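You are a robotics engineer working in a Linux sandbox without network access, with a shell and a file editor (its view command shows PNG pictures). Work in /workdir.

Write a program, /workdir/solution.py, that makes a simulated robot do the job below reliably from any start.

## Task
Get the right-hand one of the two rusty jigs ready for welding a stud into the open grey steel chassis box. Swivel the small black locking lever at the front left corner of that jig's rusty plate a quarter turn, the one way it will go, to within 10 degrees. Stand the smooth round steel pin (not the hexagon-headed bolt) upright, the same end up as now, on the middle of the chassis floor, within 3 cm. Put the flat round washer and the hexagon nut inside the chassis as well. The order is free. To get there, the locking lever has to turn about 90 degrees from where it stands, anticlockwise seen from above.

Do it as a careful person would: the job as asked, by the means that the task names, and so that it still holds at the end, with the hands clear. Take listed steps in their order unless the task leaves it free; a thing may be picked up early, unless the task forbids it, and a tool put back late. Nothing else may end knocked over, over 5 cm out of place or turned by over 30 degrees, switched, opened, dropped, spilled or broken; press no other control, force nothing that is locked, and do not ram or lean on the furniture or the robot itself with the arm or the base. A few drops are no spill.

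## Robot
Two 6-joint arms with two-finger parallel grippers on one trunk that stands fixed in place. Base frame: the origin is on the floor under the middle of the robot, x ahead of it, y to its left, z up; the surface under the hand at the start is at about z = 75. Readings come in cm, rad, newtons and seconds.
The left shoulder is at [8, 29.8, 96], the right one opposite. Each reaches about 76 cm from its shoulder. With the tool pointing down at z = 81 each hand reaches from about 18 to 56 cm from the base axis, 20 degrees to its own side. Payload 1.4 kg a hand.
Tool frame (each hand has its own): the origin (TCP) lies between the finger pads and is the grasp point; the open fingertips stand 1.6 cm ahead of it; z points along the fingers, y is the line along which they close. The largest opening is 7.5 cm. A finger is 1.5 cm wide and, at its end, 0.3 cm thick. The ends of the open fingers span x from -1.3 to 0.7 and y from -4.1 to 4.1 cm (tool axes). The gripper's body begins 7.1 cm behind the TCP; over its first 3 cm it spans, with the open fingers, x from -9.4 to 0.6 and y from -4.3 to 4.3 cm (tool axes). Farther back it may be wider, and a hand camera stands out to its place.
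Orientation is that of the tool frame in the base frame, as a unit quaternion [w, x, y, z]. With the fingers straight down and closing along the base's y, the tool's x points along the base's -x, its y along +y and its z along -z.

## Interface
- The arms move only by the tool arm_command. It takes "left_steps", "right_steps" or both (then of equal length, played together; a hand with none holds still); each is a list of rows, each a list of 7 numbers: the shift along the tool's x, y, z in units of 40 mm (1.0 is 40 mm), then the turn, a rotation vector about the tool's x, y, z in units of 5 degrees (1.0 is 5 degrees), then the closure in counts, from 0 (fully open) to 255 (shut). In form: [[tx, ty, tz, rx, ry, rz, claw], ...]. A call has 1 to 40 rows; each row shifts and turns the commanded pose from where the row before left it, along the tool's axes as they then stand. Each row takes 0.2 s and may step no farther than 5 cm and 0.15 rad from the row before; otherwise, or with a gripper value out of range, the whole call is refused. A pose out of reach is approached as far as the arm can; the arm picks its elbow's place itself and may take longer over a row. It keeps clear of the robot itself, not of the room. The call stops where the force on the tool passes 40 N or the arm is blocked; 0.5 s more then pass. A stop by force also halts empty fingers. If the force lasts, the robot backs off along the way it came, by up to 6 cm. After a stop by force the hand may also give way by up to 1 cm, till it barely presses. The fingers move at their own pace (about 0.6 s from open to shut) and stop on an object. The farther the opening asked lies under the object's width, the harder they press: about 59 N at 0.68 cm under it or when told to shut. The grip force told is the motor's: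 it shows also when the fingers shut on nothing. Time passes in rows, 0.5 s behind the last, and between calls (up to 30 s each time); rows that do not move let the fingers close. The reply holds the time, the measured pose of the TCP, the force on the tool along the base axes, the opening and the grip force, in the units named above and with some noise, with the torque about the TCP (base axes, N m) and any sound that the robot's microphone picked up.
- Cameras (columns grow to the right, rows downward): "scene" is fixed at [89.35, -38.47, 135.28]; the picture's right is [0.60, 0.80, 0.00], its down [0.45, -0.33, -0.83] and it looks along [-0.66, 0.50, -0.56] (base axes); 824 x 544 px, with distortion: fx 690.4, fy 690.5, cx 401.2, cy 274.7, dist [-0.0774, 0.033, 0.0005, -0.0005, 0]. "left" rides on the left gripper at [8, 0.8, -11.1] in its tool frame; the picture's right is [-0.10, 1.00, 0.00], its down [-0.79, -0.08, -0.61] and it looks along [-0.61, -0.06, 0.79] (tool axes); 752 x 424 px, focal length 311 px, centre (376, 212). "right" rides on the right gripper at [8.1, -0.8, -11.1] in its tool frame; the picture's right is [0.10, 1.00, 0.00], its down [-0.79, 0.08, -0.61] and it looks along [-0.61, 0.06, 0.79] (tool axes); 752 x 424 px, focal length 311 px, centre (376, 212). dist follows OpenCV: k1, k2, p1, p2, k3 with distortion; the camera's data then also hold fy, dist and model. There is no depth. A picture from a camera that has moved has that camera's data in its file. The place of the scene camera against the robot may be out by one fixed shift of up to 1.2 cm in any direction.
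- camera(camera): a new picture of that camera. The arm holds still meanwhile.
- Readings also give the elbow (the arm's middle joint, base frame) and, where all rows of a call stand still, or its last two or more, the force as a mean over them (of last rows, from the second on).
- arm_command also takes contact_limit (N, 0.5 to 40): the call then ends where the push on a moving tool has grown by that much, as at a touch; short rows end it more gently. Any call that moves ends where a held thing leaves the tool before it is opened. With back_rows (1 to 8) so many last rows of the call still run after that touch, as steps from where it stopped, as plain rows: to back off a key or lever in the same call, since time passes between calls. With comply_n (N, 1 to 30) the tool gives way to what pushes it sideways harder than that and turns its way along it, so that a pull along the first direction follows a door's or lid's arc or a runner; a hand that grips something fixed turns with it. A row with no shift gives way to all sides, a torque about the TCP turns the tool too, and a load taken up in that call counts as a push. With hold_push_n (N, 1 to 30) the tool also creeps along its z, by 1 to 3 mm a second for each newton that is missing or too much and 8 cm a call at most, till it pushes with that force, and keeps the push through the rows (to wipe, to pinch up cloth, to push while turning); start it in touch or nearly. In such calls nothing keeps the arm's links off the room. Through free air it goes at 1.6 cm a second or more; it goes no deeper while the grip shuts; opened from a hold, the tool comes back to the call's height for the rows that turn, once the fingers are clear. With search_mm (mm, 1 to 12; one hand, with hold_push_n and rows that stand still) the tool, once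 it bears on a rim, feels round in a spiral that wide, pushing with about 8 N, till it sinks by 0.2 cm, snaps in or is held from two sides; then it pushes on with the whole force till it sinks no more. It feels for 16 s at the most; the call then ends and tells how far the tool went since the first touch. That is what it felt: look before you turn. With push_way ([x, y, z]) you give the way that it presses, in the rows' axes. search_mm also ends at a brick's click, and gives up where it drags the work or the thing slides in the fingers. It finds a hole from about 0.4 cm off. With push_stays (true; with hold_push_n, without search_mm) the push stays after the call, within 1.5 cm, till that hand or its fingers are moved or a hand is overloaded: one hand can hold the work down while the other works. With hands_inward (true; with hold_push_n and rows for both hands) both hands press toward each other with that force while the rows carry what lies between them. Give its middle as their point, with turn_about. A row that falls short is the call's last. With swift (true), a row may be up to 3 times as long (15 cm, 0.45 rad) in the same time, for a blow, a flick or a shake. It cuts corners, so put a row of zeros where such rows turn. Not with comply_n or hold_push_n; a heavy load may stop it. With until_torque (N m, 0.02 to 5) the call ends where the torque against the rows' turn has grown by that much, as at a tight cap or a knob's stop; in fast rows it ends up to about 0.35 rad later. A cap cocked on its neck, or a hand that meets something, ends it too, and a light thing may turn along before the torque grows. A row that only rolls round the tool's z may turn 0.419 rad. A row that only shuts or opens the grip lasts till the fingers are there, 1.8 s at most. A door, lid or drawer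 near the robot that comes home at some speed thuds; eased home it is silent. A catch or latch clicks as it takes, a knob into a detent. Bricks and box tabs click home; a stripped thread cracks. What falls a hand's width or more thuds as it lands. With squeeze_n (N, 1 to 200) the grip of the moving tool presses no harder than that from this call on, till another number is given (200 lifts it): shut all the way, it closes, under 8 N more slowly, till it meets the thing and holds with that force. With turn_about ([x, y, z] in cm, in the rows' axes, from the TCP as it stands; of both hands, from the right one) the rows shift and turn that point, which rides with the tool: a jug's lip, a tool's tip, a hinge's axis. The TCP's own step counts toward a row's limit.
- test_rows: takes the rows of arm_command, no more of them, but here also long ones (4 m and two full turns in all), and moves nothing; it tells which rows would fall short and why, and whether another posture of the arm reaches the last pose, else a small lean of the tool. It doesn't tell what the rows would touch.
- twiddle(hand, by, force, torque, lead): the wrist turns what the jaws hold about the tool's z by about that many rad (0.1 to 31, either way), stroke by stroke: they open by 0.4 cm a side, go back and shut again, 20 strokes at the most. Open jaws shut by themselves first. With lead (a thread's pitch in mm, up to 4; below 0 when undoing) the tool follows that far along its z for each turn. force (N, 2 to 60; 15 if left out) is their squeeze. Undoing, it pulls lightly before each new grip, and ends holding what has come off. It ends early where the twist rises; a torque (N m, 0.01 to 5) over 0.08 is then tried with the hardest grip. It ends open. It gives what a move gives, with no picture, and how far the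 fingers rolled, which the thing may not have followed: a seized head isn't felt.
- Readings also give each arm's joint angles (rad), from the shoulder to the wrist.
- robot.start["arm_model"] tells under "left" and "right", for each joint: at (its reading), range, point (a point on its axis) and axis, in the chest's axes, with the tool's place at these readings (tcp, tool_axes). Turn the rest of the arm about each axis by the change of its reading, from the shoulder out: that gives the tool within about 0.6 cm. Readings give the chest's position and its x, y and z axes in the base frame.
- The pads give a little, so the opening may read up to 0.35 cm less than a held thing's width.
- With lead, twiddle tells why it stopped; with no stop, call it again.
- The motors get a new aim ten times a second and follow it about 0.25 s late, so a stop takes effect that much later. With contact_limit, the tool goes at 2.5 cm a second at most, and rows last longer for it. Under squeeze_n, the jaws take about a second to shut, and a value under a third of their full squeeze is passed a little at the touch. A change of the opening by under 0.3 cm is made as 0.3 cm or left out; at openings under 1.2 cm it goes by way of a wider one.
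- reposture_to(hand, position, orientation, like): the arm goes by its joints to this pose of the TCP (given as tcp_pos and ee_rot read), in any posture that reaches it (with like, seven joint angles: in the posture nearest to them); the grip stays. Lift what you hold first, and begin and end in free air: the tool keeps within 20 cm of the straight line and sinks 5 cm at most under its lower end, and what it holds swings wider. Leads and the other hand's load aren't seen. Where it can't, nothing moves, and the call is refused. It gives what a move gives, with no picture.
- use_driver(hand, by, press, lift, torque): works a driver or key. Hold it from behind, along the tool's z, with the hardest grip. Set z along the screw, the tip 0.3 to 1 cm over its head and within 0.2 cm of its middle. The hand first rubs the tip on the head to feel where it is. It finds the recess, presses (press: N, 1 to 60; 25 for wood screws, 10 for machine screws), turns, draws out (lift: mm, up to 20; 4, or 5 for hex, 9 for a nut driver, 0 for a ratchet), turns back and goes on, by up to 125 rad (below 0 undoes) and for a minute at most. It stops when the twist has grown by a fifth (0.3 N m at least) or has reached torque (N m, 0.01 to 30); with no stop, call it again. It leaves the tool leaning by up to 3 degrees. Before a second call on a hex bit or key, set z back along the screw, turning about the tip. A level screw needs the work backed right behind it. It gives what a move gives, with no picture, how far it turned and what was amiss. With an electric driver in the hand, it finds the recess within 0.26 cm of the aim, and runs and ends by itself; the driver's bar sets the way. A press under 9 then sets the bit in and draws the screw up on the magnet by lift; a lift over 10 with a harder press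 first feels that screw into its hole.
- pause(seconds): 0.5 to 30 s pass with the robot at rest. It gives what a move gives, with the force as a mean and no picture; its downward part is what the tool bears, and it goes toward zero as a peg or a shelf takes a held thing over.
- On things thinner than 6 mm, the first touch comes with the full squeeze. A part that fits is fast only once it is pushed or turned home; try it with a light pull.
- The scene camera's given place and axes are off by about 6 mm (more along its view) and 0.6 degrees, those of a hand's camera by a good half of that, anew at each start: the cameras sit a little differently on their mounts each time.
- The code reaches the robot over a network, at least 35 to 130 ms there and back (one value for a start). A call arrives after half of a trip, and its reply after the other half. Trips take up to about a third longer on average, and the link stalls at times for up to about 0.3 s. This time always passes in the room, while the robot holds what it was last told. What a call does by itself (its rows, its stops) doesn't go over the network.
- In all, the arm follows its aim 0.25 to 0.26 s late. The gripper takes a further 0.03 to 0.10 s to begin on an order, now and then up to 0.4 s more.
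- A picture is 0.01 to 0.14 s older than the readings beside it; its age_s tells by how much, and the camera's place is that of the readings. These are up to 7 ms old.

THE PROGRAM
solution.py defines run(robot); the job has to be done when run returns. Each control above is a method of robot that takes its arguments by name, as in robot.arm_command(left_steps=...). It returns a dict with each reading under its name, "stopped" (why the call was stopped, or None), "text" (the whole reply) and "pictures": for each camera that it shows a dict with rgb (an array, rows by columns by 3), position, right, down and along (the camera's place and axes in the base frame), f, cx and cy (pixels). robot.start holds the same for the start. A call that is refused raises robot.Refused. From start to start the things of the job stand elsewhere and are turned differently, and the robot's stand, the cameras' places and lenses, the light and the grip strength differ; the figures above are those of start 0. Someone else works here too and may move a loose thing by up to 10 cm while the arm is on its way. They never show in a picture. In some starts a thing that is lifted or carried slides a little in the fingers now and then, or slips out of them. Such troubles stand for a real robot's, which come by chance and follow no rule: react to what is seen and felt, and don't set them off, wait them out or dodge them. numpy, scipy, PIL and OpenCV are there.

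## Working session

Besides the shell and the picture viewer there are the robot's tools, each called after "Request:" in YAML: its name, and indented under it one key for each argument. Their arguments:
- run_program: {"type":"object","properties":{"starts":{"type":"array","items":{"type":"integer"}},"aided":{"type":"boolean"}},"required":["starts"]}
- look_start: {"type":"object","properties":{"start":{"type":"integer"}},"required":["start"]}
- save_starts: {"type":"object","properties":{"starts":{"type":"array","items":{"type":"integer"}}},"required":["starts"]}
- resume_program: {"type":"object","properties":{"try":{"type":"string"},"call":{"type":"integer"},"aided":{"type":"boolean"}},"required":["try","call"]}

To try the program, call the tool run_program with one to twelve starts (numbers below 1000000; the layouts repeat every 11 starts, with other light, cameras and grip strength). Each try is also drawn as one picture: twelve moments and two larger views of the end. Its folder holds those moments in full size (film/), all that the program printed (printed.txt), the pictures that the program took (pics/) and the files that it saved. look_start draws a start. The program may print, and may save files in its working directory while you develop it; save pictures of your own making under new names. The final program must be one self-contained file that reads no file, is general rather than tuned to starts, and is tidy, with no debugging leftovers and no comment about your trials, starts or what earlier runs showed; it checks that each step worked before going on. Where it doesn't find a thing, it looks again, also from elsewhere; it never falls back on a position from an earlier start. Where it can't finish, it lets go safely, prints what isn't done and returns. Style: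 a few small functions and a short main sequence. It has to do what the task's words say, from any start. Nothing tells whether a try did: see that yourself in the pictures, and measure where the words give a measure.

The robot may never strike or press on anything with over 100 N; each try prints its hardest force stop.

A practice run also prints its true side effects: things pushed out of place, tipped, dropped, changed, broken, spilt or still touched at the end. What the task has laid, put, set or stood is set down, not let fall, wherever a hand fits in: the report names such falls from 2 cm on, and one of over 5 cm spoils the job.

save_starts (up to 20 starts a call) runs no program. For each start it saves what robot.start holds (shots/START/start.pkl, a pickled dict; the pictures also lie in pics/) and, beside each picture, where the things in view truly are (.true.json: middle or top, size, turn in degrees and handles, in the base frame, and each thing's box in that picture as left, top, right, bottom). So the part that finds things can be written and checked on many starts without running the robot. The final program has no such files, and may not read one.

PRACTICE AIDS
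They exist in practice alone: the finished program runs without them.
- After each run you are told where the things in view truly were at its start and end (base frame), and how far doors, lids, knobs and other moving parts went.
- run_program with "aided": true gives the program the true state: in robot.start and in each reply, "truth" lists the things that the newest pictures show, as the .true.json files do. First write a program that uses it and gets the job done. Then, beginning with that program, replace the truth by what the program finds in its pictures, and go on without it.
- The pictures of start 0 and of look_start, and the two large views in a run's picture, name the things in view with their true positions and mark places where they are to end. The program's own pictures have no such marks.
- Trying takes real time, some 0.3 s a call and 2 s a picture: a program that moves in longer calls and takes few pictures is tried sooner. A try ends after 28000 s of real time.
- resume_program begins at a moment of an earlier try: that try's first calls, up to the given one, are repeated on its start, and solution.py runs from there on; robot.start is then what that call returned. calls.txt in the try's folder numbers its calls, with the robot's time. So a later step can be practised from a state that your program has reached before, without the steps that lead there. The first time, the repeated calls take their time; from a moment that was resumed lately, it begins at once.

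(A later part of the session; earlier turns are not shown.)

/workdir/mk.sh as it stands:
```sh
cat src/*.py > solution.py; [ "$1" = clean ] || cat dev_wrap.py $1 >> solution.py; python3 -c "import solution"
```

View /workdir/v/m.png

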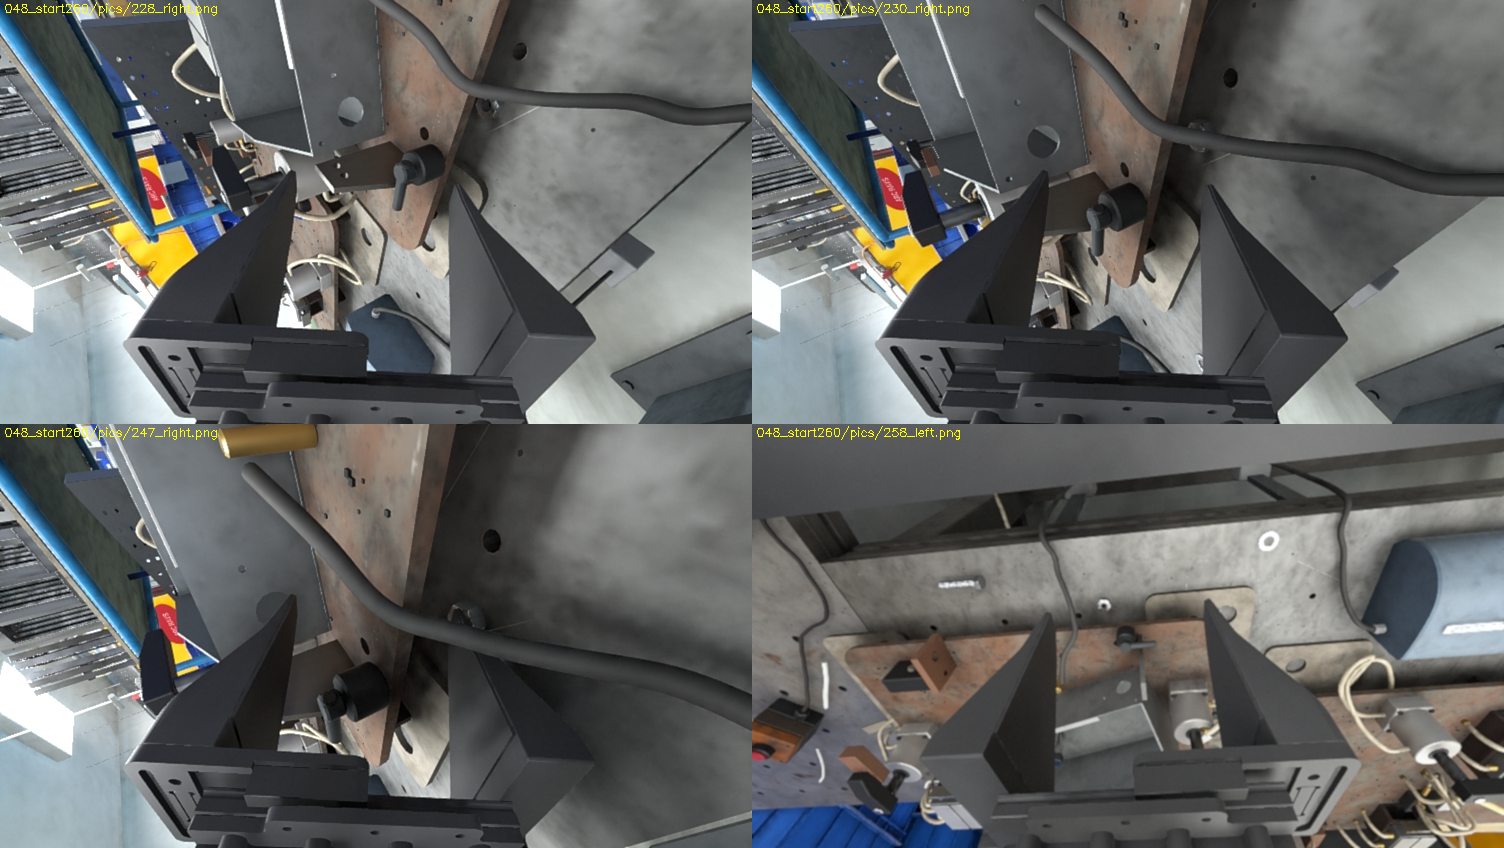

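```bash
cd /workdir; sh mk.sh clean; diff solution_v3.py solution.py; awk 'length>120' solution.py; cp solution.py solution_v4.py
```

```text
606c606
< # the thing leans and, where shut fingers serve as a hook, how far behind the thing they go.
---
> # the thing leans and, where the lower finger serves as a hook, how far behind the thing it goes.
630c630
<     return np.r_[BODY, CAMERA, fingers, [(0, 0, 1.6)]]
---
>     return np.r_[BODY, CAMERA, fingers + [(0, 0, 1.6)] * (gap < WIDE_OPEN)]
640c640
<         self.gap = hold.width + 1.3 if hold.width else 0
---
>         self.gap = hold.width if hold.behind else hold.width + 1.3
646,647c646,648
<         hold, pad = self.hold, PAD @ self.axes.T @ self.frame
<         tip = pad[:, 2].min() - abs(np.sin(self.lean)) * (self.gap / 2 + 0.3)
---
>         hold, aside = self.hold, self.gap / 2 if self.hold.behind else 0
>         pad = (PAD - (0, aside * np.sign(self.axes[2, 1]), 0)) @ self.axes.T @ self.frame
>         tip = pad[:, 2].min() - abs(np.sin(self.lean)) * (self.gap / 2 - aside + 0.3)
656c657
<         return bench.room(points, self.hold.thing, self.pose[2], self.gap == 0)
---
>         return bench.room(points, self.hold.thing, self.pose[2], self.hold.behind > 0)
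745c746
<         hooks = [Hold(name, 0, 0, 0, 0.5, 0, behind=behind) for behind in (0.4, 1, 1.7)]
---
>         hooks = [Hold(name, gap, 0, 0, 0.5, 0, behind=behind) for gap in (0, WIDE_OPEN) for behind in (0.4, 1, 1.7)]
747c748
<                           np.linspace(-0.8, 0.8, 11))
---
>                           np.linspace(-1.12, 1.12, 15))
766c767
<     elif aloft and grasp.gap and thing != "fallen pin":
---
>     elif aloft and not grasp.hold.behind and thing != "fallen pin":
861c862,866
<     """Set the shut fingers down behind a thing and draw it away from the plate, straightening the hand."""
---
>     """Set a finger down behind a thing and draw it away from the plate.
> 
>     A shut hand straightens on the way. An open one reaches deeper, with the plate's edge between its
>     fingers, but has room only for a short stroke.
>     """
862a868
>     length, straighten = (3.5, 0) if hook.gap else (hook.pose[0] - bench.jig[0] + 7.5, hook.lean / 12)
864,865c870,871
<     stroke = [Grasp(arm, hook.hold, hook.pose - (way, 0, 0, 0), hook.turn, hook.tilt, hook.lean * (1 - way / 12))
<               for way in np.arange(0, hook.pose[0] - bench.jig[0] + 7.5, 0.5)]
---
>     stroke = [Grasp(arm, hook.hold, hook.pose - (way, 0, 0, 0), hook.turn, hook.tilt, hook.lean - straighten * way)
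>               for way in np.arange(0, length, 0.5)]
```

Request:
run_program:
  starts: [260,233]

```text
start 260: the program ran to its end; ended at 711 s after 308 calls; force stops 0; side effects: none; picture: runs/049_start260/film.png
truly, at the start (base frame, cm): locking lever middle [34.8, 8.1, 82.6], turned to 0.0 degrees (shut 0.0, open 90.0); stop pin middle [32.6, -11.9, 77.9], turned 155.0 degrees; steel chassis middle [53.1, -4.8, 84.6], turned -72.0 degrees; washer middle [26.5, 25.2, 75.1], turned 120.0 degrees; nut middle [29.5, 5.0, 75.4], turned -33.0 degrees; start box lead middle [26.5, -36.0, 74.4]; left swing clamp rod middle [46.2, 15.0, 87.5], slid to 0.0 (shut 0.0, open 3.0); right swing clamp arm middle [47.6, -27.4, 90.5], turned to 0.0 degrees (shut 0.0, open 90.0); left swing clamp arm middle [48.5, 15.0, 91.7], turned to 0.0 degrees (shut 0.0, open 90.0); right swing clamp rod middle [51.6, -27.4, 87.3], slid to 0.0 (shut 0.0, open 1.2); rear jig near clamp rod middle [52.9, 47.1, 88.3], slid to 0.0 (shut 0.0, open 2.5); bolt middle [28.0, -13.2, 75.9], turned -90.0 degrees; foot switch middle [33.6, 49.6, 79.3], turned -90.0 degrees; air tube offcut middle [44.2, -43.8, 75.3], turned -90.0 degrees; rear jig near clamp arm middle [52.9, 49.4, 92.7], turned to 0.0 degrees (shut 0.0, open 90.0); pedal lead middle [25.6, 33.9, 66.1]
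truly, at the end (base frame, cm): locking lever middle [34.0, 7.3, 82.6], turned to 90.0 degrees (shut 0.0, open 90.0); stop pin middle [53.0, -4.9, 83.1], turned -175.0 degrees; steel chassis middle [53.1, -4.8, 84.6], turned -72.0 degrees; washer middle [48.5, 1.2, 80.3], turned -175.0 degrees; nut middle [47.2, 5.1, 80.6], turned 75.0 degrees; start box lead middle [26.5, -36.0, 74.4]; right swing clamp arm middle [47.6, -27.4, 90.5], turned to 0.0 degrees (shut 0.0, open 90.0); bolt middle [28.0, -13.2, 75.9], turned -90.0 degrees; left swing clamp rod middle [46.2, 15.0, 87.5], slid to 0.0 (shut 0.0, open 3.0); foot switch middle [33.6, 49.6, 79.3], turned -90.0 degrees; left swing clamp arm middle [48.5, 15.0, 91.7], turned to 0.0 degrees (shut 0.0, open 90.0); right swing clamp rod middle [51.6, -27.4, 87.3], slid to 0.0 (shut 0.0, open 1.2); pedal lead middle [25.6, 33.9, 66.1]; air tube offcut middle [44.2, -43.8, 75.3], turned -90.0 degrees; rear jig near clamp rod middle [52.9, 47.1, 88.3], slid to 0.0 (shut 0.0, open 2.5); rear jig near clamp arm middle [52.9, 49.4, 92.7], turned to 0.0 degrees (shut 0.0, open 90.0)
truly, parts that move: locking lever turns from 0 (shut) to 90 (open) degrees: 0 at the start, 0 to 90 on the way, 90 at the end; left swing clamp rod slides from 0 (shut) to 30 (open) mm: 0 at the start, 0 to 0 on the way, 0 at the end; right swing clamp arm turns from 0 (shut) to 90 (open) degrees: 0 at the start, 0 to 0 on the way, 0 at the end; left swing clamp arm turns from 0 (shut) to 90 (open) degrees: 0 at the start, 0 to 0 on the way, 0 at the end; right swing clamp rod slides from 0 (shut) to 12 (open) mm: 0 at the start, 0 to 0 on the way, 0 at the end; rear jig near clamp rod slides from 0 (shut) to 25 (open) mm: 0 at the start, 0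 to 0 on the way, 0 at the end; rear jig near clamp arm turns from 0 (shut) to 90 (open) degrees: 0 at the start, 0 to 0 on the way, 0 at the end; red start button slides from 0 (shut) to 4 (open) mm: -0 at the start, -0 to -0 on the way, -0 at the end
the nut is no longer where it was
The jig is ready.

start 233: the program ran to its end; ended at 583 s after 268 calls; force stops 0; side effects: none; picture: runs/049_start233/film.png
truly, at the start (base frame, cm): locking lever middle [34.8, 13.1, 82.6], turned to 0.0 degrees (shut 0.0, open 90.0); stop pin middle [28.5, -8.9, 77.9], turned -62.0 degrees; steel chassis middle [49.5, -1.5, 84.6], turned -90.0 degrees; washer middle [39.1, 31.0, 75.1], turned 103.0 degrees; nut middle [27.4, -2.9, 75.4], turned 147.0 degrees; right swing clamp arm middle [47.6, -22.4, 90.5], turned to 0.0 degrees (shut 0.0, open 90.0); right swing clamp rod middle [51.6, -22.4, 87.3], slid to 0.0 (shut 0.0, open 1.2); air tube offcut middle [44.2, -38.8, 75.3], turned -90.0 degrees; start box lead middle [26.5, -31.0, 74.4]; steel strip middle [55.4, -36.7, 75.1], turned -72.0 degrees; bolt middle [28.0, -15.7, 75.9], turned -90.0 degrees; red start button middle [51.1, -49.2, 82.8], slid to -0.0 (shut 0.0, open 0.4); start button box middle [50.4, -48.5, 78.9], turned -48.0 degrees; foot switch middle [33.6, 54.6, 79.3], turned -90.0 degrees; rear jig near clamp arm middle [52.9, 54.4, 92.7], turned to 0.0 degrees (shut 0.0, open 90.0); rear jig near clamp rod middle [52.9, 52.1, 88.3], slid to 0.0 (shut 0.0, open 2.5)
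truly, at the end (base frame, cm): locking lever middle [34.0, 12.3, 82.6], turned to 90.0 degrees (shut 0.0, open 90.0); stop pin middle [49.8, -1.2, 83.1], turned -84.0 degrees; steel chassis middle [49.5, -1.5, 84.6], turned -90.0 degrees; washer middle [46.8, 5.8, 80.3], turned 9.0 degrees; nut middle [47.2, -8.6, 80.6], turned 69.0 degrees; start box lead middle [26.5, -31.0, 74.4]; bolt middle [28.0, -15.7, 75.9], turned -90.0 degrees; right swing clamp arm middle [47.6, -22.4, 90.5], turned to 0.0 degrees (shut 0.0, open 90.0); left swing clamp rod middle [46.2, 20.0, 87.5], slid to 0.0 (shut 0.0, open 3.0); left swing clamp arm middle [48.5, 20.0, 91.7], turned to 0.0 degrees (shut 0.0, open 90.0); foot switch middle [33.6, 54.6, 79.3], turned -90.0 degrees; right swing clamp rod middle [51.6, -22.4, 87.3], slid to 0.0 (shut 0.0, open 1.2); pedal lead middle [25.6, 38.9, 66.1]; air tube offcut middle [44.2, -38.8, 75.3], turned -90.0 degrees; red start button middle [51.1, -49.2, 82.8], slid to -0.0 (shut 0.0, open 0.4); earth lead middle [25.9, 4.1, 67.6]
truly, parts that move: locking lever turns from 0 (shut) to 90 (open) degrees: 0 at the start, 0 to 90 on the way, 90 at the end; right swing clamp arm turns from 0 (shut) to 90 (open) degrees: 0 at the start, 0 to 0 on the way, 0 at the end; right swing clamp rod slides from 0 (shut) to 12 (open) mm: 0 at the start, 0 to 0 on the way, 0 at the end; red start button slides from 0 (shut) to 4 (open) mm: -0 at the start, -0 to -0 on the way, -0 at the end; rear jig near clamp arm turns from 0 (shut) to 90 (open) degrees: 0 at the start, 0 to 0 on the way, 0 at the end; rear jig near clamp rod slides from 0 (shut) to 25 (open) mm: 0 at the start, 0 to 0 on the way, 0 at the end; left swing clamp rod slides from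 0 (shut) to 30 (open) mm: 0 at the start, 0 to 0 on the way, 0 at the end; left swing clamp arm turns from 0 (shut) to 90 (open) degrees: 0 at the start, 0 to 0 on the way, 0 at the end
The jig is ready.
```

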